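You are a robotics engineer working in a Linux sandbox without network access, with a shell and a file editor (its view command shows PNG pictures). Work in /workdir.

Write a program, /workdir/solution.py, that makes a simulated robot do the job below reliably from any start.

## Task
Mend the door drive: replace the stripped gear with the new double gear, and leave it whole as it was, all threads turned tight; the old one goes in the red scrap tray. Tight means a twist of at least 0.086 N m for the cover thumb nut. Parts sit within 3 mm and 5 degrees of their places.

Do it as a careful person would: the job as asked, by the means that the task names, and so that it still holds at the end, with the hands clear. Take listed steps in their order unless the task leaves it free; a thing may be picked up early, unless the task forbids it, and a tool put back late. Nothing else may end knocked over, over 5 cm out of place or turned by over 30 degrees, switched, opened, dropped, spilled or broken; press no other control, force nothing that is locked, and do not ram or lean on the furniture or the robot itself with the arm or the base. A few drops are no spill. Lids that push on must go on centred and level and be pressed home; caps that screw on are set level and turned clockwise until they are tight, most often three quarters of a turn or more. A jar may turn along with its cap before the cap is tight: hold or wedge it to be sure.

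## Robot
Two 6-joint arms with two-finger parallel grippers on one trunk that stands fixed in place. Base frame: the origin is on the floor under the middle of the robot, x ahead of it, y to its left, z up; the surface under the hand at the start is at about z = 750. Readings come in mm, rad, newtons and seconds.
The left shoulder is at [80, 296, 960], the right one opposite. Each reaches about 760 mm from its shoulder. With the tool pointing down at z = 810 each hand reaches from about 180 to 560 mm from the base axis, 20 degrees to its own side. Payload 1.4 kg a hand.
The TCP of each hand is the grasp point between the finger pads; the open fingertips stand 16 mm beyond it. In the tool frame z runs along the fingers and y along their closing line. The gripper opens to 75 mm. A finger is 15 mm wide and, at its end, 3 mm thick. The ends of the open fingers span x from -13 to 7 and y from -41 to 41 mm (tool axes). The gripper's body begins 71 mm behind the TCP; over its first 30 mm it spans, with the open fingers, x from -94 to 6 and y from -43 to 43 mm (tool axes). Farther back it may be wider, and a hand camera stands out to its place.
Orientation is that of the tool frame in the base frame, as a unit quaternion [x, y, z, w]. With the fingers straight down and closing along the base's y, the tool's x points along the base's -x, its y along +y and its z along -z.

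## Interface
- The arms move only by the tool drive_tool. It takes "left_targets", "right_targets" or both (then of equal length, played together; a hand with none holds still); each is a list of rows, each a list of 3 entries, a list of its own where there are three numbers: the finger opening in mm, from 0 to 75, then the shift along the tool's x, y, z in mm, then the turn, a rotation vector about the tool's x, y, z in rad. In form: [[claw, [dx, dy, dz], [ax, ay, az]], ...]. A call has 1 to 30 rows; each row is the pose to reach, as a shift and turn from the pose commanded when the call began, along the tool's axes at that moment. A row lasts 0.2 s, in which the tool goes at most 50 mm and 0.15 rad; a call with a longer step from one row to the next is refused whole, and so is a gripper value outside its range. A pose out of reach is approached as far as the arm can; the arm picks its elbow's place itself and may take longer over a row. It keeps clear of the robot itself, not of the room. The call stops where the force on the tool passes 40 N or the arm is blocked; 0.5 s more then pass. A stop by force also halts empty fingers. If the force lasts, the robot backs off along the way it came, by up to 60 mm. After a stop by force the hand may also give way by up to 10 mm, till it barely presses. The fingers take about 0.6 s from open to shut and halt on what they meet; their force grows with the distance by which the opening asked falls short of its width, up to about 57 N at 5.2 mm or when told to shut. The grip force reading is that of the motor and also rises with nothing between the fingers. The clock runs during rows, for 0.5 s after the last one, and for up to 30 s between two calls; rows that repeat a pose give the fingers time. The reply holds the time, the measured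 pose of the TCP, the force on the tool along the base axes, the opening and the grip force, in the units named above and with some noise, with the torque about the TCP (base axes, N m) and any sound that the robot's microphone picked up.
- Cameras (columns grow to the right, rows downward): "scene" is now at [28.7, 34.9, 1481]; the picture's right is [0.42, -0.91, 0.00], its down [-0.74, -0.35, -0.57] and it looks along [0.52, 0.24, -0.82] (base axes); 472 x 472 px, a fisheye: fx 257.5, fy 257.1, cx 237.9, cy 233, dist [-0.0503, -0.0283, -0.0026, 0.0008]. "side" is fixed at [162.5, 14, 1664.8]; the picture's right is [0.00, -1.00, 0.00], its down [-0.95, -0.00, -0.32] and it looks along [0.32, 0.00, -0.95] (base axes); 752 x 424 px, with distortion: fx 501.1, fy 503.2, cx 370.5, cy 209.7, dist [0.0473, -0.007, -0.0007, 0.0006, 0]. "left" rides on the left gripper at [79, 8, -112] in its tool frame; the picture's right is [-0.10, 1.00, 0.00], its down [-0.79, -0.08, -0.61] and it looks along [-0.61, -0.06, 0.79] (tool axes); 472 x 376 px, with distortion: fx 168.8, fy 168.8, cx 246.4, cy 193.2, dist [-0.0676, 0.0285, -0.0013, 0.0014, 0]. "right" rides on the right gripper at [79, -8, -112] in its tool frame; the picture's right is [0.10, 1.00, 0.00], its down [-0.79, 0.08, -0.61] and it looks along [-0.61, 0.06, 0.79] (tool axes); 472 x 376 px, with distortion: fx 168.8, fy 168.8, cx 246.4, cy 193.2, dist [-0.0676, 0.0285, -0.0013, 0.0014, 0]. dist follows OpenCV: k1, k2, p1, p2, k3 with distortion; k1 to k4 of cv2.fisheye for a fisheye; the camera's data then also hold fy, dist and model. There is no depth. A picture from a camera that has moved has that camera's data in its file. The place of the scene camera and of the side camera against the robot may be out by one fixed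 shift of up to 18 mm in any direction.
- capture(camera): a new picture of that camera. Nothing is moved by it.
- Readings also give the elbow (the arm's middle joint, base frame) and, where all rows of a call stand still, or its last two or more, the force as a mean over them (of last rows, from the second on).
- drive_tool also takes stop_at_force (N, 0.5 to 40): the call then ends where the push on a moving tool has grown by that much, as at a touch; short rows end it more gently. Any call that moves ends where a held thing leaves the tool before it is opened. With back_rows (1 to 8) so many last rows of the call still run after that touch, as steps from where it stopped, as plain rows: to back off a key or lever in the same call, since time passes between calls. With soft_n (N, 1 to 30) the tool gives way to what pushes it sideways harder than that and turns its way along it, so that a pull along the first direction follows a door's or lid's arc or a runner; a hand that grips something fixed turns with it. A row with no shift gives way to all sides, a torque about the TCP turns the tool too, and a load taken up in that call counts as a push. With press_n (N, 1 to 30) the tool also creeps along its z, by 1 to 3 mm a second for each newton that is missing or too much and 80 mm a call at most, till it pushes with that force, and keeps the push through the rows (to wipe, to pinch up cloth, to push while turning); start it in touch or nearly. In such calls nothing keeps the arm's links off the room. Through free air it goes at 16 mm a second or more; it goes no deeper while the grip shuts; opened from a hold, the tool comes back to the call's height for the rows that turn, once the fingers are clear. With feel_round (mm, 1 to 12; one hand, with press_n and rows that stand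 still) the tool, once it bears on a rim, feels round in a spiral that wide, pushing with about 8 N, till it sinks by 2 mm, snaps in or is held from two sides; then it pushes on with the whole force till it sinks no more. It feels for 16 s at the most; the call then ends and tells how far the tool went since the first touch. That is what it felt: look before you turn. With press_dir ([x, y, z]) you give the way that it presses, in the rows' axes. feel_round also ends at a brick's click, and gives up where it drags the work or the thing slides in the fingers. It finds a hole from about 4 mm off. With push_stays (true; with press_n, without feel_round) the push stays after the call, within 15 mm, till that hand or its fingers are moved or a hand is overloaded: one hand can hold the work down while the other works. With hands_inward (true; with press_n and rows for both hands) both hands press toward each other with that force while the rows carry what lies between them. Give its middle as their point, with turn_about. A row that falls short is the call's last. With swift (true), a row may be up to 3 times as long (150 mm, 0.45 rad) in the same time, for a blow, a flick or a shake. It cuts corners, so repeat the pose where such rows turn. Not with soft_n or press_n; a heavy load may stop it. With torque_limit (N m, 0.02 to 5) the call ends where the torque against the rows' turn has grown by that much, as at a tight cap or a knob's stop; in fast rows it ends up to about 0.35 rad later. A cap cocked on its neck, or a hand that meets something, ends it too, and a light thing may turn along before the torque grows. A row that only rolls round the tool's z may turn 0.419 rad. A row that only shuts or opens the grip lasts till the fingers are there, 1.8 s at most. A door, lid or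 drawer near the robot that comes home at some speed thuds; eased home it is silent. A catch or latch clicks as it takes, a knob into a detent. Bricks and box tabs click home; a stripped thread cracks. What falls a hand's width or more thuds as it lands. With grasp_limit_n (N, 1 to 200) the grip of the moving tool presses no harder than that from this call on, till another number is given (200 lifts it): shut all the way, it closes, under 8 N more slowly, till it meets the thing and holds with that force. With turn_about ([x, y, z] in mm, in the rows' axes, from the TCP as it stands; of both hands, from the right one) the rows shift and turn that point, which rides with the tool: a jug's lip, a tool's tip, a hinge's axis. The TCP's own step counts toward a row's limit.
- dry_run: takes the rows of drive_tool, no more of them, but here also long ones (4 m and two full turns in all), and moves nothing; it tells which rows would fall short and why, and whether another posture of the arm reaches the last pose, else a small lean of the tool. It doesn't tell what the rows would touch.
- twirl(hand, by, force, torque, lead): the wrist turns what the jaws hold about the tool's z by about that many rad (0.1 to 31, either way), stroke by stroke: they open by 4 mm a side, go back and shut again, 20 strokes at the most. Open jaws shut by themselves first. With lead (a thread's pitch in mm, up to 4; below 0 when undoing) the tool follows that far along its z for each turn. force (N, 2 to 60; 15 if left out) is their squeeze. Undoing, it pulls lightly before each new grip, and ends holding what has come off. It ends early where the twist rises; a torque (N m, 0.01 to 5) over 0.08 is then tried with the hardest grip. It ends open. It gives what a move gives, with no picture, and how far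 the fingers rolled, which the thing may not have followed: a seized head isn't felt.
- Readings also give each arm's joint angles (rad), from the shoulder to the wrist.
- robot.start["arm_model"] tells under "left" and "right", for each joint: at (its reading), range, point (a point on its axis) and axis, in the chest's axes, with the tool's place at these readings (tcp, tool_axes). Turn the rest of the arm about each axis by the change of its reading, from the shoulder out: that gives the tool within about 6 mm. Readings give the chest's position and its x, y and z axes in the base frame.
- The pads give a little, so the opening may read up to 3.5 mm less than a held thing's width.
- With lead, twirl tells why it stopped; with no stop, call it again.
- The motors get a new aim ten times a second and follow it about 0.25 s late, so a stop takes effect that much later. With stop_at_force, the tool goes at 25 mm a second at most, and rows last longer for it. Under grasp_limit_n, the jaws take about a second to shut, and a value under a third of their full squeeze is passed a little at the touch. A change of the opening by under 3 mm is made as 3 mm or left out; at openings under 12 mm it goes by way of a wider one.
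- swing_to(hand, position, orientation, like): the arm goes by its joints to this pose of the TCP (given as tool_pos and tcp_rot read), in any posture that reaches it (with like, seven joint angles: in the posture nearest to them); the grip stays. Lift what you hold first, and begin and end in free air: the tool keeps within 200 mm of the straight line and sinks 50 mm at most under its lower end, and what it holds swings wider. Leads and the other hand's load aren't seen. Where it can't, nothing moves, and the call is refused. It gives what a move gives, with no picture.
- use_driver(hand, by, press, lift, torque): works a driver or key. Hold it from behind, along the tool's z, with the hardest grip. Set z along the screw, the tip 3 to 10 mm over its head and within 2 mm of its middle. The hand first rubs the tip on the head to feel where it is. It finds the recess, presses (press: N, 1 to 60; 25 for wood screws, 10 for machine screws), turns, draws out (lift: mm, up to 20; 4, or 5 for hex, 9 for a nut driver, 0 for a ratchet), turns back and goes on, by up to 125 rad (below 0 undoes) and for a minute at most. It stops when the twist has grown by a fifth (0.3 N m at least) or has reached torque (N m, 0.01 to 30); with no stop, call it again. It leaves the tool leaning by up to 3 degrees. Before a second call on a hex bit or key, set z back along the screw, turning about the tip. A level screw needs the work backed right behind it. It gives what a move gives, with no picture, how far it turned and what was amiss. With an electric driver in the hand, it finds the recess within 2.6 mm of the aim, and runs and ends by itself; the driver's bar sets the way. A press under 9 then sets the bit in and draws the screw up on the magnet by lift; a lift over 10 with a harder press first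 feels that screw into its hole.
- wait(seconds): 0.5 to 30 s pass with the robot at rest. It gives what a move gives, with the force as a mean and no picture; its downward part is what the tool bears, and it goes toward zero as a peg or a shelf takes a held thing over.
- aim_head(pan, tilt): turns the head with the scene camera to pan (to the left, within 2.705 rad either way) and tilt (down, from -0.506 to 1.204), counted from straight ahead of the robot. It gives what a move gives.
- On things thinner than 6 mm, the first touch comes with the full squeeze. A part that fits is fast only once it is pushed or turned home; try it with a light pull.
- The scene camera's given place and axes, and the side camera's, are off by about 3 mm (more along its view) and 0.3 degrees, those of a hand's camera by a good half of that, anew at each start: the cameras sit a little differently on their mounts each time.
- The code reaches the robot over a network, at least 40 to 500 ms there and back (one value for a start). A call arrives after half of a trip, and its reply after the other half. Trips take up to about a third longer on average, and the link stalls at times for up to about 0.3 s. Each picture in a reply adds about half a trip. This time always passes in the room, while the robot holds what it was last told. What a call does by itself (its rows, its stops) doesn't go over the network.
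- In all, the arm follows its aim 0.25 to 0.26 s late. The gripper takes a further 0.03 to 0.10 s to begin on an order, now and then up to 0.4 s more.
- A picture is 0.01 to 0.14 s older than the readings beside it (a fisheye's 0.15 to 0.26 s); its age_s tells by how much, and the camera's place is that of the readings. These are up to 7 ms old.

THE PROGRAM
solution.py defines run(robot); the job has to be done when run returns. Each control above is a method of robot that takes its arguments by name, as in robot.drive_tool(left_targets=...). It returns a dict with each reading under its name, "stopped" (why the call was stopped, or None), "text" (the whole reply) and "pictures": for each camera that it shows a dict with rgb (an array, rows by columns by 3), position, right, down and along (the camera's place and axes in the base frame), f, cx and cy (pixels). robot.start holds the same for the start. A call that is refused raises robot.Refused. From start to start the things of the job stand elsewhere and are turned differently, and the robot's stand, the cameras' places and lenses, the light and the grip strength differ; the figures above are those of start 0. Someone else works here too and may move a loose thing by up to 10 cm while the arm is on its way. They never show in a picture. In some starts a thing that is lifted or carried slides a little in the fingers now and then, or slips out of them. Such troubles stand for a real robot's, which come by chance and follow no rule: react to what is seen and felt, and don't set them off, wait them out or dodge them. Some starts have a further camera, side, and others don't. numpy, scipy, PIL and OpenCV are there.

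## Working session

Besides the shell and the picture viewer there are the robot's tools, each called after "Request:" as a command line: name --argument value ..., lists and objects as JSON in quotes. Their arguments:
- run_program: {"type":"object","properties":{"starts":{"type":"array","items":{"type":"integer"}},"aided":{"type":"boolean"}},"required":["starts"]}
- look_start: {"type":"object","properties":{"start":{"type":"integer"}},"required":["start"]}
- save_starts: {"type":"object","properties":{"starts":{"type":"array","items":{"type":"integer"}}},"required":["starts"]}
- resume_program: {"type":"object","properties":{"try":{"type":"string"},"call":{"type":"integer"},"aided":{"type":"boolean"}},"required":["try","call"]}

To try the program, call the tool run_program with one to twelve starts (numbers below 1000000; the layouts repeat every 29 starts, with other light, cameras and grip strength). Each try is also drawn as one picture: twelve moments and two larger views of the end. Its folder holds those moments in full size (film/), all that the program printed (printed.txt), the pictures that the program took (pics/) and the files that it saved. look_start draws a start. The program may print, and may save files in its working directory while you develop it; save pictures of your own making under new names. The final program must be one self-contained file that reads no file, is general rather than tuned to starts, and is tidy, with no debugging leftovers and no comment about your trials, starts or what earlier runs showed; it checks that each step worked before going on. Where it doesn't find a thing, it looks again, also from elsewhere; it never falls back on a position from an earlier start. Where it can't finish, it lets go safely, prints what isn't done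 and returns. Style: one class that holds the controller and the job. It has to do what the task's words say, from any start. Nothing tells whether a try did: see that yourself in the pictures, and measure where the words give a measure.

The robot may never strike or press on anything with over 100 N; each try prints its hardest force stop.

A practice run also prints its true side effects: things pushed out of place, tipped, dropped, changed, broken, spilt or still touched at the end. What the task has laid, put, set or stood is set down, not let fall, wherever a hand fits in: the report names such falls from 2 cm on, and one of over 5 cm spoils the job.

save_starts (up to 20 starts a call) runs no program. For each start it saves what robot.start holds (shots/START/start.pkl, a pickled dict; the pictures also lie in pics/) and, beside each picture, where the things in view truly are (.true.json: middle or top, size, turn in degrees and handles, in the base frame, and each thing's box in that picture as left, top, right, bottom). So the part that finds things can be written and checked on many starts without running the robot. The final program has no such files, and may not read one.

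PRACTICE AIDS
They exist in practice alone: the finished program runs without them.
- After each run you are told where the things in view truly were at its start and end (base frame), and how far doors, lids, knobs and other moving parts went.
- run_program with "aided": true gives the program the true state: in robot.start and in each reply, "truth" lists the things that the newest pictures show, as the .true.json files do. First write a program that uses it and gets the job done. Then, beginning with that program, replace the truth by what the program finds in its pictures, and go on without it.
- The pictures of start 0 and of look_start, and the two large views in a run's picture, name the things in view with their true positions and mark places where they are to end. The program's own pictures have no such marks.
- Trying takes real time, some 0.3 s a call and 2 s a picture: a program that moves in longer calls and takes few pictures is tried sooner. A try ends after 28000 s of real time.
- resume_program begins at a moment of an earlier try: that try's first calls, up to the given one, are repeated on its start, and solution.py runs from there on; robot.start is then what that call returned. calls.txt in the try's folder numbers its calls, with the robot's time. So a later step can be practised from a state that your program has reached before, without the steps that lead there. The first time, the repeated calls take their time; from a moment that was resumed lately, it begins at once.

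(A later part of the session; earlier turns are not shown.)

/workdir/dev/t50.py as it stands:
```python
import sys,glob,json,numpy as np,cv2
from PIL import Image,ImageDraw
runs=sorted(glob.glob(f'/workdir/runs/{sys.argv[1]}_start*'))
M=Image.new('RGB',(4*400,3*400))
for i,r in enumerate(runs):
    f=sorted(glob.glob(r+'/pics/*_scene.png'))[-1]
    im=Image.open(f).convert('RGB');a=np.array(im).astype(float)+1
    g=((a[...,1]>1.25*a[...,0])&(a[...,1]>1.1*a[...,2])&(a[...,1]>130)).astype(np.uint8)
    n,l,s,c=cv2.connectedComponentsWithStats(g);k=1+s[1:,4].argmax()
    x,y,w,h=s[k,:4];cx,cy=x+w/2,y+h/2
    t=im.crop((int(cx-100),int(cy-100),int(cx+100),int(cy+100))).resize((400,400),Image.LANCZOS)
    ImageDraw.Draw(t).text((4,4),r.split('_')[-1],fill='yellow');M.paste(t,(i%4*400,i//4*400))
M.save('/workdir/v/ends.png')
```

Request:
run_program --starts '[253,254,255,256,257,258,259,260,261,262,263,264]' --aided false

```text
start 253: the program ran to its end; ended at 861 s after 440 calls; force stops 0; side effects: none; picture: runs/030_start253/film.png
truly, at the start (base frame, mm): double gear middle [288.0, 204.0, 770.0], turned 141.0 degrees; drive cover middle [442.0, 4.0, 808.0], turned -45.0 degrees; cover thumb nut middle [442.0, 4.0, 831.0], turned -45.0 degrees; red scrap tray top [610.0, -119.0, 762.0], turned -45.0 degrees; door drive middle [442.0, 4.0, 796.0], turned -45.0 degrees; drive board middle [421.0, -18.0, 754.0], turned -45.0 degrees; drive leaflet middle [615.0, 148.0, 886.0], turned -45.0 degrees; polish tin lid middle [350.0, 428.0, 766.0], turned -45.0 degrees; polish tin middle [350.0, 428.0, 759.0], turned -45.0 degrees; scrap tray middle [610.0, -119.0, 767.0], turned -45.0 degrees; tester switch middle [221.0, 439.0,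 777.0], slid to 0.0 (shut 0.0, open 12.0); lamp tester middle [222.0, 463.0, 764.0], turned -45.0 degrees; battery lid middle [201.0, 474.0, 773.0], turned to -0.0 degrees (shut 0.0, open 115.0)
truly, at the end (base frame, mm): double gear middle [421.0, 23.0, 806.0], turned 139.0 degrees; drive cover middle [439.0, 5.0, 808.0], turned -45.0 degrees; cover thumb nut middle [439.0, 5.0, 831.0], turned 174.0 degrees; stripped gear middle [603.0, -134.0, 774.0], turned -83.0 degrees; red scrap tray top [610.0, -119.0, 762.0], turned -45.0 degrees; tester switch middle [221.0, 439.0, 777.0], slid to 0.0 (shut 0.0, open 12.0); battery lid middle [201.0, 474.0, 773.0], turned to -0.0 degrees (shut 0.0, open 115.0); lamp tester middle [222.0, 463.0, 764.0], turned -45.0 degrees; polish tin lid middle [350.0, 428.0, 766.0], turned -45.0 degrees; polish tin middle [350.0, 428.0, 759.0], turned -45.0 degrees; model bonnet middle [103.0, 535.0, 754.0], turned -45.0 degrees; rechargeable cell middle [186.0, 627.0, 757.0], turned -45.0 degrees; turntable plate middle [354.0, 615.0, 780.0], turned to 0.0 degrees (shut 0.0, open 360.0); turntable middle [344.0, 606.0, 763.0], turned -45.0 degrees; rechargeable cell middle [172.0, 641.0, 757.0], turned -45.0 degrees; lid middle [148.0, 665.0, 792.0], turned -45.0 degrees
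truly, parts that move: tester switch slides from 0 (shut) to 12 (open) mm: 0 at the start, 0 to 0 on the way, 0 at the end; battery lid turns from 0 (shut) to 115 (open) degrees: -0 at the start, -0 to -0 on the way, -0 at the end; turntable key slides from 0 (shut) to 2 (open) mm: -0 at the start, -0 to -0 on the way, -0 at the end; turntable plate turns from 0 (shut) to 360 (open) degrees: 0 at the start, 0 to 0 on the way, 0 at the end; tweezer leg turns from 0 (shut) to 2 (open) degrees: -0 at the start, -0 to -0 on the way, -0 at the end
Done: find the drive.
Done: take off the nut.
Done: take off the cover.
Done: take out the output gear.
Done: take out the stripped gear.
Done: fit the new gear.
Done: fit the output gear.
Done: fit the cover.
The nut took 6.1 turns, against 6.0 to undo it, and 0.24 N m.
Done: screw the nut tight.
Done: put the stripped gear in the tray.

start 254: the program ran to its end; ended at 782 s after 468 calls; force stops 0; side effects: none; picture: runs/030_start254/film.png
truly, at the start (base frame, mm): double gear middle [431.0, 218.0, 770.0], turned 25.0 degrees; drive cover middle [415.0, -10.0, 808.0], turned -90.0 degrees; cover thumb nut middle [415.0, -10.0, 831.0], turned -90.0 degrees; red scrap tray top [447.0, -215.0, 762.0], turned -90.0 degrees; scrap tray middle [447.0, -215.0, 767.0], turned -90.0 degrees; door drive middle [415.0, -10.0, 796.0], turned -90.0 degrees; drive board middle [385.0, -10.0, 754.0], turned -90.0 degrees; drive leaflet middle [640.0, -30.0, 886.0], turned -90.0 degrees
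truly, at the end (base frame, mm): double gear middle [412.0, 18.0, 806.0], turned 26.0 degrees; drive cover middle [412.0, -7.0, 808.0], turned -90.0 degrees; cover thumb nut middle [412.0, -7.0, 831.0], turned 91.0 degrees; stripped gear middle [437.0, -218.0, 774.0], turned -135.0 degrees; red scrap tray top [447.0, -215.0, 762.0], turned -90.0 degrees; scrap tray middle [447.0, -215.0, 767.0], turned -90.0 degrees; battery lid middle [577.0, 493.0, 773.0], turned to -0.0 degrees (shut 0.0, open 115.0); lamp tester middle [584.0, 470.0, 764.0], turned -90.0 degrees; drive board middle [385.0, -10.0, 754.0], turned -90.0 degrees
truly, parts that move: battery lid turns from 0 (shut) to 115 (open) degrees: -0 at the start, -0 to -0 on the way, -0 at the end; bit case lid turns from 0 (shut) to 125 (open) degrees: -0 at the start, -0 to -0 on the way, -0 at the end; tester switch slides from 0 (shut) to 12 (open) mm: 0 at the start, 0 to 0 on the way, 0 at the end
Done: find the drive.
Done: take off the nut.
Done: take off the cover.
Done: take out the output gear.
Done: take out the stripped gear.
Done: fit the new gear.
Done: fit the output gear.
Done: fit the cover.
The nut took 6.2 turns, against 6.0 to undo it, and 0.22 N m.
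Done: screw the nut tight.
Done: put the stripped gear in the tray.

start 255: the program ran to its end; ended at 818 s after 456 calls; force stops 0; side effects: none; picture: runs/030_start255/film.png
truly, at the start (base frame, mm): double gear middle [393.0, 205.0, 770.0], turned -9.0 degrees; drive cover middle [442.0, 74.0, 808.0], turned -45.0 degrees; cover thumb nut middle [442.0, 74.0, 831.0], turned -45.0 degrees; red scrap tray top [610.0, -48.0, 762.0], turned -45.0 degrees; drive board middle [421.0, 53.0, 754.0], turned -45.0 degrees; door drive middle [442.0, 74.0, 796.0], turned -45.0 degrees; polish tin lid middle [350.0, 499.0, 766.0], turned -45.0 degrees; drive leaflet middle [615.0, 219.0, 886.0], turned -45.0 degrees; polish tin middle [350.0, 499.0, 759.0], turned -45.0 degrees; tester switch middle [221.0, 510.0, 777.0], slid to 0.0 (shut 0.0, open 12.0); lamp tester middle [222.0, 533.0, 764.0], turned -45.0 degrees; battery lid middle [201.0, 545.0, 773.0], turned to -0.0 degrees (shut 0.0, open 115.0); scrap tray middle [610.0, -48.0, 767.0], turned -45.0 degrees; turntable key middle [303.0, 636.0, 767.0], slid to -0.0 (shut 0.0, open 2.0)
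truly, at the end (base frame, mm): double gear middle [414.0, 96.0, 806.0], turned -10.0 degrees; drive cover middle [432.0, 79.0, 808.0], turned -44.0 degrees; cover thumb nut middle [432.0, 78.0, 831.0], turned 172.0 degrees; stripped gear middle [600.0, -52.0, 774.0], turned -81.0 degrees; red scrap tray top [610.0, -48.0, 762.0], turned -45.0 degrees; lamp tester middle [222.0, 533.0, 764.0], turned -45.0 degrees; battery lid middle [201.0, 545.0, 773.0], turned to -0.0 degrees (shut 0.0, open 115.0); polish tin lid middle [350.0, 499.0, 766.0], turned -45.0 degrees; polish tin middle [350.0, 499.0, 759.0], turned -45.0 degrees; model bonnet middle [103.0, 605.0, 754.0], turned -45.0 degrees; turntable key middle [303.0, 636.0, 767.0], slid to -0.0 (shut 0.0, open 2.0); turntable plate middle [354.0, 686.0, 780.0], turned to 0.0 degrees (shut 0.0, open 360.0); rechargeable cell middle [186.0, 698.0, 757.0], turned -45.0 degrees; turntable middle [344.0, 677.0, 763.0], turned -45.0 degrees; rechargeable cell middle [172.0, 712.0, 757.0], turned -45.0 degrees; door drive middle [432.0, 78.0, 796.0], turned -44.0 degrees
truly, parts that move: tester switch slides from 0 (shut) to 12 (open) mm: 0 at the start, 0 to 0 on the way, 0 at the end; battery lid turns from 0 (shut) to 115 (open) degrees: -0 at the start, -0 to -0 on the way, -0 at the end; turntable key slides from 0 (shut) to 2 (open) mm: -0 at the start, -0 to -0 on the way, -0 at the end; turntable plate turns from 0 (shut) to 360 (open) degrees: 0 at the start, 0 to 0 on the way, 0 at the end; bit case lid turns from 0 (shut) to 125 (open) degrees: -0 at the start, -0 to -0 on the way, -0 at the end
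Done: find the drive.
Done: take off the nut.
Done: take off the cover.
Done: take out the output gear.
Done: take out the stripped gear.
Done: fit the new gear.
Done: fit the output gear.
Done: fit the cover.
The nut took 6.2 turns, against 6.0 to undo it, and 0.24 N m.
Done: screw the nut tight.
Done: put the stripped gear in the tray.

start 256: the program ran to its end; ended at 1079 s after 623 calls; force stops 1, the hardest at 40 N; side effects: none; picture: runs/030_start256/film.png
truly, at the start (base frame, mm): double gear middle [334.0, 246.0, 770.0], turned -135.0 degrees; drive cover middle [477.0, 39.0, 808.0], turned -45.0 degrees; cover thumb nut middle [477.0, 39.0, 831.0], turned -45.0 degrees; red scrap tray top [645.0, -83.0, 762.0], turned -45.0 degrees; door drive middle [477.0, 39.0, 796.0], turned -45.0 degrees; drive board middle [456.0, 18.0, 754.0], turned -45.0 degrees; drive leaflet middle [650.0, 184.0, 886.0], turned -45.0 degrees; tester switch middle [257.0, 474.0, 777.0], slid to 0.0 (shut 0.0, open 12.0); polish tin lid middle [385.0, 463.0, 766.0], turned -45.0 degrees; polish tin middle [385.0, 463.0, 759.0], turned -45.0 degrees; lamp tester middle [258.0, 498.0, 764.0], turned -45.0 degrees; battery lid middle [236.0, 510.0, 773.0], turned to -0.0 degrees (shut 0.0, open 115.0); scrap tray middle [645.0, -83.0, 767.0], turned -45.0 degrees
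truly, at the end (base frame, mm): double gear middle [460.0, 58.0, 806.0], turned -140.0 degrees; drive cover middle [477.0, 40.0, 808.0], turned -49.0 degrees; cover thumb nut middle [476.0, 40.0, 831.0], turned 37.0 degrees; stripped gear middle [644.0, -87.0, 774.0], turned -83.0 degrees; red scrap tray top [645.0, -83.0, 762.0], turned -45.0 degrees; battery lid middle [236.0, 510.0, 773.0], turned to -0.0 degrees (shut 0.0, open 115.0); lamp tester middle [258.0, 498.0, 764.0], turned -45.0 degrees; polish tin lid middle [385.0, 463.0, 766.0], turned -45.0 degrees; polish tin middle [385.0, 463.0, 759.0], turned -45.0 degrees; model bonnet middle [139.0, 570.0, 754.0], turned -45.0 degrees; rechargeable cell middle [222.0, 662.0, 757.0], turned -45.0 degrees; rechargeable cell middle [208.0, 676.0, 757.0], turned -45.0 degrees; model roof panel middle [82.0, 646.0, 758.0], turned -45.0 degrees; turntable plate middle [389.0, 651.0, 780.0], turned to 0.0 degrees (shut 0.0, open 360.0); lid middle [183.0, 701.0, 792.0], turned -45.0 degrees; turntable middle [380.0, 641.0, 763.0], turned -45.0 degrees
truly, parts that move: tester switch slides from 0 (shut) to 12 (open) mm: 0 at the start, 0 to 0 on the way, 0 at the end; battery lid turns from 0 (shut) to 115 (open) degrees: -0 at the start, -0 to -0 on the way, -0 at the end; turntable key slides from 0 (shut) to 2 (open) mm: -0 at the start, -0 to -0 on the way, -0 at the end; turntable plate turns from 0 (shut) to 360 (open) degrees: 0 at the start, 0 to 0 on the way, 0 at the end; bit case lid turns from 0 (shut) to 125 (open) degrees: -0 at the start, -0 to -0 on the way, -0 at the end
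Done: find the drive.
Done: take off the nut.
Done: take off the cover.
Done: take out the output gear.
Done: take out the stripped gear.
Done: fit the new gear.
Done: fit the output gear.
Done: fit the cover.
the nut slipped out of the fingers
The nut took 6.6 turns, against 6.0 to undo it, and 0.29 N m.
Done: screw the nut tight.
Done: put the stripped gear in the tray.

start 257: the program ran to its end; ended at 1000 s after 438 calls; force stops 0; side effects: none; picture: runs/030_start257/film.png
truly, at the start (base frame, mm): double gear middle [339.0, 206.0, 770.0], turned 77.0 degrees; drive cover middle [442.0, 4.0, 808.0], turned -45.0 degrees; cover thumb nut middle [442.0, 4.0, 831.0], turned -45.0 degrees; red scrap tray top [610.0, -119.0, 762.0], turned -45.0 degrees; door drive middle [442.0, 4.0, 796.0], turned -45.0 degrees; drive board middle [421.0, -18.0, 754.0], turned -45.0 degrees; drive leaflet middle [615.0, 148.0, 886.0], turned -45.0 degrees; polish tin lid middle [350.0, 428.0, 766.0], turned -45.0 degrees; scrap tray middle [610.0, -119.0, 767.0], turned -45.0 degrees; polish tin middle [350.0, 428.0, 759.0], turned -45.0 degrees; tester switch middle [221.0, 439.0, 777.0], slid to 0.0 (shut 0.0, open 12.0); lamp tester middle [222.0, 463.0, 764.0], turned -45.0 degrees; battery lid middle [201.0, 474.0, 773.0], turned to -0.0 degrees (shut 0.0, open 115.0); console screw bag middle [558.0, 398.0, 755.0]
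truly, at the end (base frame, mm): double gear middle [422.0, 24.0, 806.0], turned 75.0 degrees; drive cover middle [439.0, 6.0, 808.0], turned -46.0 degrees; cover thumb nut middle [439.0, 6.0, 831.0], turned 166.0 degrees; stripped gear middle [602.0, -119.0, 774.0], turned -82.0 degrees; red scrap tray top [610.0, -118.0, 762.0], turned -45.0 degrees; tester switch middle [221.0, 439.0, 777.0], slid to 0.0 (shut 0.0, open 12.0); battery lid middle [201.0, 474.0, 773.0], turned to -0.0 degrees (shut 0.0, open 115.0); lamp tester middle [222.0, 463.0, 764.0], turned -45.0 degrees; polish tin lid middle [350.0, 428.0, 766.0], turned -45.0 degrees; polish tin middle [350.0, 428.0, 759.0], turned -45.0 degrees; turntable key middle [303.0, 565.0, 767.0], slid to -0.0 (shut 0.0, open 2.0); model bonnet middle [103.0, 535.0, 754.0], turned -45.0 degrees; rechargeable cell middle [186.0, 627.0, 757.0], turned -45.0 degrees; turntable plate middle [354.0, 615.0, 780.0], turned to 0.0 degrees (shut 0.0, open 360.0); turntable middle [344.0, 606.0, 763.0], turned -45.0 degrees; rechargeable cell middle [172.0, 641.0, 757.0], turned -45.0 degrees
truly, parts that move: tester switch slides from 0 (shut) to 12 (open) mm: 0 at the start, 0 to 0 on the way, 0 at the end; battery lid turns from 0 (shut) to 115 (open) degrees: -0 at the start, -0 to -0 on the way, -0 at the end; turntable key slides from 0 (shut) to 2 (open) mm: -0 at the start, -0 to -0 on the way, -0 at the end; turntable plate turns from 0 (shut) to 360 (open) degrees: 0 at the start, 0 to 0 on the way, 0 at the end
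Done: find the drive.
Done: take off the nut.
Done: take off the cover.
Done: take out the output gear.
Done: take out the stripped gear.
Done: fit the new gear.
Done: fit the output gear.
Done: fit the cover.
The nut took 6.2 turns, against 6.0 to undo it, and 0.22 N m.
Done: screw the nut tight.
Done: put the stripped gear in the tray.

start 258: the program ran to its end; ended at 954 s after 461 calls; force stops 0; side effects: none; picture: runs/030_start258/film.png
truly, at the start (base frame, mm): double gear middle [439.0, 58.0, 770.0], turned -177.0 degrees; drive cover middle [515.0, 90.0, 808.0], turned -90.0 degrees; cover thumb nut middle [515.0, 90.0, 831.0], turned -90.0 degrees; red scrap tray top [547.0, -115.0, 762.0], turned -90.0 degrees; drive board middle [485.0, 90.0, 754.0], turned -90.0 degrees; door drive middle [515.0, 90.0, 796.0], turned -90.0 degrees; scrap tray middle [547.0, -115.0, 767.0], turned -90.0 degrees
truly, at the end (base frame, mm): double gear middle [515.0, 115.0, 806.0], turned -178.0 degrees; drive cover middle [514.0, 91.0, 808.0], turned -90.0 degrees; cover thumb nut middle [515.0, 90.0, 831.0], turned 166.0 degrees; stripped gear middle [541.0, -115.0, 774.0], turned -107.0 degrees; red scrap tray top [547.0, -115.0, 762.0], turned -90.0 degrees; drive board middle [485.0, 90.0, 754.0], turned -90.0 degrees; door drive middle [515.0, 90.0, 796.0], turned -90.0 degrees
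truly, parts that move: tester switch slides from 0 (shut) to 12 (open) mm: 0 at the start, 0 to 0 on the way, 0 at the end; battery lid turns from 0 (shut) to 115 (open) degrees: -0 at the start, -0 to -0 on the way, -0 at the end
Done: find the drive.
Done: take off the nut.
Done: take off the cover.
Done: take out the output gear.
Done: take out the stripped gear.
Done: fit the new gear.
Done: fit the output gear.
Done: fit the cover.
The nut took 6.2 turns, against 6.2 to undo it, and 0.26 N m.
Done: screw the nut tight.
Done: put the stripped gear in the tray.

start 259: the program ran to its end; ended at 763 s after 411 calls; force stops 0; side effects: none; picture: runs/030_start259/film.png
truly, at the start (base frame, mm): double gear middle [274.0, 113.0, 770.0], turned 31.0 degrees; drive cover middle [442.0, 4.0, 808.0], turned -45.0 degrees; cover thumb nut middle [442.0, 4.0, 831.0], turned -45.0 degrees; red scrap tray top [610.0, -119.0, 762.0], turned -45.0 degrees; drive board middle [421.0, -18.0, 754.0], turned -45.0 degrees; door drive middle [442.0, 4.0, 796.0], turned -45.0 degrees; drive leaflet middle [615.0, 148.0, 886.0], turned -45.0 degrees; polish tin lid middle [350.0, 428.0, 766.0], turned -45.0 degrees; polish tin middle [350.0, 428.0, 759.0], turned -45.0 degrees; tester switch middle [221.0, 439.0, 777.0], slid to 0.0 (shut 0.0, open 12.0); lamp tester middle [222.0, 463.0, 764.0], turned -45.0 degrees; battery lid middle [201.0, 474.0, 773.0], turned to -0.0 degrees (shut 0.0, open 115.0); scrap tray middle [610.0, -119.0, 767.0], turned -45.0 degrees
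truly, at the end (base frame, mm): double gear middle [420.0, 24.0, 806.0], turned 38.0 degrees; drive cover middle [438.0, 7.0, 808.0], turned -44.0 degrees; cover thumb nut middle [438.0, 6.0, 831.0], turned 167.0 degrees; stripped gear middle [602.0, -122.0, 774.0], turned -81.0 degrees; red scrap tray top [610.0, -119.0, 762.0], turned -45.0 degrees; tester switch middle [221.0, 439.0, 777.0], slid to 0.0 (shut 0.0, open 12.0); battery lid middle [201.0, 474.0, 773.0], turned to -0.0 degrees (shut 0.0, open 115.0); lamp tester middle [222.0, 463.0, 764.0], turned -45.0 degrees; polish tin lid middle [350.0, 428.0, 766.0], turned -45.0 degrees; polish tin middle [350.0, 428.0, 759.0], turned -45.0 degrees; model bonnet middle [103.0, 535.0, 754.0], turned -45.0 degrees; rechargeable cell middle [186.0, 627.0, 757.0], turned -45.0 degrees; turntable plate middle [354.0, 615.0, 780.0], turned to 0.0 degrees (shut 0.0, open 360.0); turntable middle [344.0, 606.0, 763.0], turned -45.0 degrees; rechargeable cell middle [172.0, 641.0, 757.0], turned -45.0 degrees; lid middle [148.0, 665.0, 792.0], turned -45.0 degrees
truly, parts that move: tester switch slides from 0 (shut) to 12 (open) mm: 0 at the start, 0 to 0 on the way, 0 at the end; battery lid turns from 0 (shut) to 115 (open) degrees: -0 at the start, -0 to -0 on the way, -0 at the end; turntable key slides from 0 (shut) to 2 (open) mm: -0 at the start, -0 to -0 on the way, -0 at the end; turntable plate turns from 0 (shut) to 360 (open) degrees: 0 at the start, 0 to 0 on the way, 0 at the end
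Done: find the drive.
Done: take off the nut.
Done: take off the cover.
Done: take out the output gear.
Done: take out the stripped gear.
Done: fit the new gear.
Done: fit the output gear.
Done: fit the cover.
The nut took 6.2 turns, against 6.0 to undo it, and 0.25 N m.
Done: screw the nut tight.
Done: put the stripped gear in the tray.

start 260: the program ran to its end; ended at 933 s after 486 calls; force stops 0; side effects: none; picture: runs/030_start260/film.png
truly, at the start (base frame, mm): double gear middle [302.0, 135.0, 770.0], turned -163.0 degrees; drive cover middle [442.0, 74.0, 808.0], turned -45.0 degrees; cover thumb nut middle [442.0, 74.0, 831.0], turned -45.0 degrees; red scrap tray top [610.0, -48.0, 762.0], turned -45.0 degrees; door drive middle [442.0, 74.0, 796.0], turned -45.0 degrees; drive board middle [421.0, 53.0, 754.0], turned -45.0 degrees; drive leaflet middle [615.0, 219.0, 886.0], turned -45.0 degrees; polish tin lid middle [350.0, 499.0, 766.0], turned -45.0 degrees; polish tin middle [350.0, 499.0, 759.0], turned -45.0 degrees; tester switch middle [221.0, 510.0, 777.0], slid to 0.0 (shut 0.0, open 12.0); scrap tray middle [610.0, -48.0, 767.0], turned -45.0 degrees; lamp tester middle [222.0, 534.0, 764.0], turned -45.0 degrees; battery lid middle [200.0, 545.0, 773.0], turned to -0.0 degrees (shut 0.0, open 115.0)
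truly, at the end (base frame, mm): double gear middle [415.0, 99.0, 806.0], turned -164.0 degrees; drive cover middle [431.0, 82.0, 808.0], turned -45.0 degrees; cover thumb nut middle [432.0, 81.0, 831.0], turned 161.0 degrees; stripped gear middle [597.0, -53.0, 774.0], turned -79.0 degrees; red scrap tray top [612.0, -47.0, 762.0], turned -45.0 degrees; tester switch middle [221.0, 510.0, 777.0], slid to 0.0 (shut 0.0, open 12.0); lamp tester middle [222.0, 534.0, 764.0], turned -45.0 degrees; battery lid middle [200.0, 545.0, 773.0], turned to -0.0 degrees (shut 0.0, open 115.0); polish tin lid middle [350.0, 499.0, 766.0], turned -45.0 degrees; polish tin middle [350.0, 499.0, 759.0], turned -45.0 degrees; model bonnet middle [103.0, 605.0, 754.0], turned -45.0 degrees; turntable plate middle [353.0, 686.0, 780.0], turned to 0.0 degrees (shut 0.0, open 360.0); rechargeable cell middle [186.0, 698.0, 757.0], turned -45.0 degrees; turntable middle [344.0, 677.0, 763.0], turned -45.0 degrees; door drive middle [432.0, 81.0, 796.0], turned -46.0 degrees; rechargeable cell middle [172.0, 712.0, 757.0], turned -45.0 degrees
truly, parts that move: tester switch slides from 0 (shut) to 12 (open) mm: 0 at the start, 0 to 0 on the way, 0 at the end; battery lid turns from 0 (shut) to 115 (open) degrees: -0 at the start, -0 to -0 on the way, -0 at the end; turntable plate turns from 0 (shut) to 360 (open) degrees: 0 at the start, 0 to 0 on the way, 0 at the end; bit case lid turns from 0 (shut) to 125 (open) degrees: -0 at the start, -0 to -0 on the way, -0 at the end
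Done: find the drive.
Done: take off the nut.
Done: take off the cover.
Done: take out the output gear.
Done: take out the stripped gear.
Done: fit the new gear.
Done: fit the output gear.
Done: fit the cover.
The nut took 6.3 turns, against 6.0 to undo it, and 0.25 N m.
Done: screw the nut tight.
Done: put the stripped gear in the tray.

start 261: the program ran to its end; ended at 790 s after 418 calls; force stops 0; side effects: none; picture: runs/030_start261/film.png
truly, at the start (base frame, mm): double gear middle [339.0, 255.0, 770.0], turned -95.0 degrees; drive cover middle [442.0, 74.0, 808.0], turned -45.0 degrees; cover thumb nut middle [442.0, 74.0, 831.0], turned -45.0 degrees; red scrap tray top [610.0, -48.0, 762.0], turned -45.0 degrees; drive board middle [421.0, 53.0, 754.0], turned -45.0 degrees; door drive middle [442.0, 74.0, 796.0], turned -45.0 degrees; drive leaflet middle [615.0, 219.0, 886.0], turned -45.0 degrees; scrap tray middle [610.0, -48.0, 767.0], turned -45.0 degrees; polish tin lid middle [350.0, 499.0, 766.0], turned -45.0 degrees; tester switch middle [221.0, 510.0, 777.0], slid to 0.0 (shut 0.0, open 12.0); polish tin middle [350.0, 499.0, 759.0], turned -45.0 degrees
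truly, at the end (base frame, mm): double gear middle [422.0, 95.0, 806.0], turned -102.0 degrees; drive cover middle [439.0, 77.0, 808.0], turned -45.0 degrees; cover thumb nut middle [439.0, 77.0, 831.0], turned 171.0 degrees; stripped gear middle [599.0, -47.0, 774.0], turned -83.0 degrees; red scrap tray top [614.0, -46.0, 762.0], turned -45.0 degrees; lamp tester middle [222.0, 534.0, 764.0], turned -45.0 degrees; battery lid middle [200.0, 545.0, 773.0], turned to -0.0 degrees (shut 0.0, open 115.0); polish tin lid middle [350.0, 499.0, 766.0], turned -45.0 degrees; polish tin middle [350.0, 499.0, 759.0], turned -45.0 degrees; model bonnet middle [103.0, 605.0, 754.0], turned -45.0 degrees; turntable plate middle [353.0, 686.0, 780.0], turned to 0.0 degrees (shut 0.0, open 360.0); rechargeable cell middle [186.0, 698.0, 757.0], turned -45.0 degrees; turntable middle [344.0, 677.0, 763.0], turned -45.0 degrees; rechargeable cell middle [172.0, 712.0, 757.0], turned -45.0 degrees; door drive middle [439.0, 77.0, 796.0], turned -45.0 degrees; lid middle [147.0, 736.0, 792.0], turned -45.0 degrees
truly, parts that move: tester switch slides from 0 (shut) to 12 (open) mm: 0 at the start, 0 to 0 on the way, 0 at the end; battery lid turns from 0 (shut) to 115 (open) degrees: -0 at the start, -0 to -0 on the way, -0 at the end; turntable key slides from 0 (shut) to 2 (open) mm: -0 at the start, -0 to -0 on the way, -0 at the end; turntable plate turns from 0 (shut) to 360 (open) degrees: 0 at the start, 0 to 0 on the way, 0 at the end; bit case lid turns from 0 (shut) to 125 (open) degrees: -0 at the start, -0 to -0 on the way, -0 at the end; tweezer leg turns from 0 (shut) to 2 (open) degrees: -0 at the start, -0 to -0 on the way, -0 at the end
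Done: find the drive.
Done: take off the nut.
Done: take off the cover.
Done: take out the output gear.
Done: take out the stripped gear.
Done: fit the new gear.
Done: fit the output gear.
Done: fit the cover.
The nut took 6.2 turns, against 6.0 to undo it, and 0.26 N m.
Done: screw the nut tight.
Done: put the stripped gear in the tray.

start 262: the program ran to its end; ended at 872 s after 481 calls; force stops 1, the hardest at 40 N; side effects: none; picture: runs/030_start262/film.png
truly, at the start (base frame, mm): double gear middle [273.0, 297.0, 770.0], turned -85.0 degrees; drive cover middle [371.0, 74.0, 808.0], turned -45.0 degrees; cover thumb nut middle [371.0, 74.0, 831.0], turned -45.0 degrees; red scrap tray top [539.0, -48.0, 762.0], turned -45.0 degrees; door drive middle [371.0, 74.0, 796.0], turned -45.0 degrees; drive board middle [350.0, 53.0, 754.0], turned -45.0 degrees; drive leaflet middle [544.0, 219.0, 886.0], turned -45.0 degrees; scrap tray middle [539.0, -48.0, 767.0], turned -45.0 degrees; polish tin lid middle [279.0, 499.0, 766.0], turned -45.0 degrees; polish tin middle [279.0, 499.0, 759.0], turned -45.0 degrees; tester switch middle [151.0, 510.0, 777.0], slid to 0.0 (shut 0.0, open 12.0); lamp tester middle [152.0, 533.0, 764.0], turned -45.0 degrees
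truly, at the end (base frame, mm): double gear middle [350.0, 95.0, 806.0], turned -71.0 degrees; drive cover middle [369.0, 77.0, 808.0], turned -45.0 degrees; cover thumb nut middle [368.0, 77.0, 831.0], turned 143.0 degrees; stripped gear middle [536.0, -49.0, 774.0], turned -51.0 degrees; red scrap tray top [539.0, -48.0, 762.0], turned -45.0 degrees; polish tin lid middle [279.0, 499.0, 766.0], turned -45.0 degrees; polish tin middle [279.0, 499.0, 759.0], turned -45.0 degrees; lamp tester middle [152.0, 533.0, 764.0], turned -45.0 degrees; battery lid middle [130.0, 545.0, 773.0], turned to -0.0 degrees (shut 0.0, open 115.0); drive leaflet middle [544.0, 219.0, 886.0], turned -45.0 degrees; model bonnet middle [33.0, 605.0, 754.0], turned -45.0 degrees; turntable plate middle [283.0, 686.0, 780.0], turned to 0.0 degrees (shut 0.0, open 360.0); door drive middle [368.0, 77.0, 796.0], turned -45.0 degrees; turntable middle [274.0, 677.0, 763.0], turned -45.0 degrees; drive board middle [350.0, 53.0, 754.0], turned -45.0 degrees; rechargeable cell middle [116.0, 698.0, 757.0], turned -45.0 degrees
truly, parts that move: tester switch slides from 0 (shut) to 12 (open) mm: 0 at the start, 0 to 0 on the way, 0 at the end; battery lid turns from 0 (shut) to 115 (open) degrees: -0 at the start, -0 to -0 on the way, -0 at the end; turntable plate turns from 0 (shut) to 360 (open) degrees: 0 at the start, 0 to 0 on the way, 0 at the end; bit case lid turns from 0 (shut) to 125 (open) degrees: -0 at the start, -0 to -0 on the way, -0 at the end; tweezer leg turns from 0 (shut) to 2 (open) degrees: -0 at the start, -0 to -0 on the way, -0 at the end; turntable key slides from 0 (shut) to 2 (open) mm: -0 at the start, -0 to -0 on the way, -0 at the end
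Done: find the drive.
Done: take off the nut.
Done: take off the cover.
Done: take out the output gear.
Done: take out the stripped gear.
Done: fit the new gear.
Done: fit the output gear.
Done: fit the cover.
The nut took 6.3 turns, against 6.0 to undo it, and 0.21 N m.
Done: screw the nut tight.
Done: put the stripped gear in the tray.

start 263: the program ran to its end; ended at 827 s after 456 calls; force stops 0; side effects: none; picture: runs/030_start263/film.png
truly, at the start (base frame, mm): double gear middle [254.0, 217.0, 770.0], turned 170.0 degrees; drive cover middle [371.0, 74.0, 808.0], turned -45.0 degrees; cover thumb nut middle [371.0, 74.0, 831.0], turned -45.0 degrees; red scrap tray top [539.0, -48.0, 762.0], turned -45.0 degrees; door drive middle [371.0, 74.0, 796.0], turned -45.0 degrees; drive board middle [350.0, 53.0, 754.0], turned -45.0 degrees; drive leaflet middle [544.0, 219.0, 886.0], turned -45.0 degrees; scrap tray middle [539.0, -48.0, 767.0], turned -45.0 degrees; polish tin lid middle [279.0, 499.0, 766.0], turned -45.0 degrees; polish tin middle [279.0, 499.0, 759.0], turned -45.0 degrees; tester switch middle [150.0, 510.0, 777.0], slid to 0.0 (shut 0.0, open 12.0)
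truly, at the end (base frame, mm): double gear middle [352.0, 94.0, 806.0], turned -176.0 degrees; drive cover middle [370.0, 77.0, 808.0], turned -45.0 degrees; cover thumb nut middle [369.0, 76.0, 831.0], turned 144.0 degrees; stripped gear middle [535.0, -54.0, 774.0], turned -82.0 degrees; red scrap tray top [539.0, -48.0, 762.0], turned -45.0 degrees; polish tin lid middle [279.0, 499.0, 766.0], turned -45.0 degrees; polish tin middle [279.0, 499.0, 759.0], turned -45.0 degrees; lamp tester middle [151.0, 533.0, 764.0], turned -45.0 degrees; battery lid middle [130.0, 545.0, 773.0], turned to -0.0 degrees (shut 0.0, open 115.0); turntable key middle [232.0, 636.0, 767.0], slid to -0.0 (shut 0.0, open 2.0); drive leaflet middle [544.0, 219.0, 886.0], turned -45.0 degrees; door drive middle [369.0, 76.0, 796.0], turned -45.0 degrees; turntable plate middle [283.0, 686.0, 780.0], turned to 0.0 degrees (shut 0.0, open 360.0); bit case lid middle [444.0, 604.0, 768.0], turned to -0.0 degrees (shut 0.0, open 125.0); turntable middle [273.0, 677.0, 763.0], turned -45.0 degrees; tweezer leg middle [478.0, 567.0, 756.0], turned to -0.0 degrees (shut 0.0, open 2.0)
truly, parts that move: tester switch slides from 0 (shut) to 12 (open) mm: 0 at the start, 0 to 0 on the way, 0 at the end; battery lid turns from 0 (shut) to 115 (open) degrees: -0 at the start, -0 to -0 on the way, -0 at the end; turntable key slides from 0 (shut) to 2 (open) mm: -0 at the start, -0 to -0 on the way, -0 at the end; turntable plate turns from 0 (shut) to 360 (open) degrees: 0 at the start, 0 to 0 on the way, 0 at the end; bit case lid turns from 0 (shut) to 125 (open) degrees: -0 at the start, -0 to -0 on the way, -0 at the end; tweezer leg turns from 0 (shut) to 2 (open) degrees: -0 at the start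, -0 to -0 on the way, -0 at the end
Done: find the drive.
Done: take off the nut.
Done: take off the cover.
Done: take out the output gear.
Done: take out the stripped gear.
Done: fit the new gear.
Done: fit the output gear.
Done: fit the cover.
The nut took 6.3 turns, against 6.0 to undo it, and 0.28 N m.
Done: screw the nut tight.
Done: put the stripped gear in the tray.

start 264: the program ran to its end; ended at 1034 s after 722 calls; force stops 0; side effects: none; picture: runs/030_start264/film.png
truly, at the start (base frame, mm): double gear middle [433.0, 180.0, 770.0], turned -63.0 degrees; drive cover middle [465.0, 40.0, 808.0], turned -90.0 degrees; cover thumb nut middle [465.0, 40.0, 831.0], turned -90.0 degrees; red scrap tray top [497.0, -165.0, 762.0], turned -90.0 degrees; door drive middle [465.0, 40.0, 796.0], turned -90.0 degrees; drive board middle [435.0, 40.0, 754.0], turned -90.0 degrees; scrap tray middle [497.0, -165.0, 767.0], turned -90.0 degrees; drive leaflet middle [690.0, 20.0, 886.0], turned -90.0 degrees
truly, at the end (base frame, mm): double gear middle [449.0, 72.0, 806.0], turned -63.0 degrees; drive cover middle [450.0, 46.0, 808.0], turned -89.0 degrees; cover thumb nut middle [435.0, 183.0, 764.0], turned -53.0 degrees; stripped gear middle [361.0, 175.0, 770.0], turned -90.0 degrees; red scrap tray top [497.0, -165.0, 762.0], turned -90.0 degrees; scrap tray middle [497.0, -165.0, 767.0], turned -90.0 degrees; door drive middle [450.0, 47.0, 796.0], turned -89.0 degrees; drive board middle [435.0, 40.0, 754.0], turned -90.0 degrees
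truly, parts that move: battery lid turns from 0 (shut) to 115 (open) degrees: -0 at the start, -0 to -0 on the way, -0 at the end; bit case lid turns from 0 (shut) to 125 (open) degrees: -0 at the start, -0 to -0 on the way, -0 at the end
Done: find the drive.
the nut slipped out of the fingers
the nut slipped out of the fingers
Done: take off the nut.
Done: take off the cover.
Done: take out the output gear.
Done: take out the stripped gear.
Done: fit the new gear.
Done: fit the output gear.
Done: fit the cover.
Stopped: the nut could not be fitted.
Not done: screw the nut tight; put the stripped gear in the tray.
```

```bash
cd /workdir; cmp solution.py dev/job.py && echo same; python dev/t50.py 030; ls runs/030_start264 | head; ls runs/030_start264/pics | wc -l; cat runs/030_start264/printed.txt | tail -30
```

```text
same
calls.txt
film
film.png
pics
printed.txt
solution.py
598
Done: find the drive.
the nut slipped out of the fingers
the nut slipped out of the fingers
Done: take off the nut.
Done: take off the cover.
Done: take out the output gear.
Done: take out the stripped gear.
Done: fit the new gear.
Done: fit the output gear.
Done: fit the cover.
Stopped: the nut could not be fitted.
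Not done: screw the nut tight; put the stripped gear in the tray.
```

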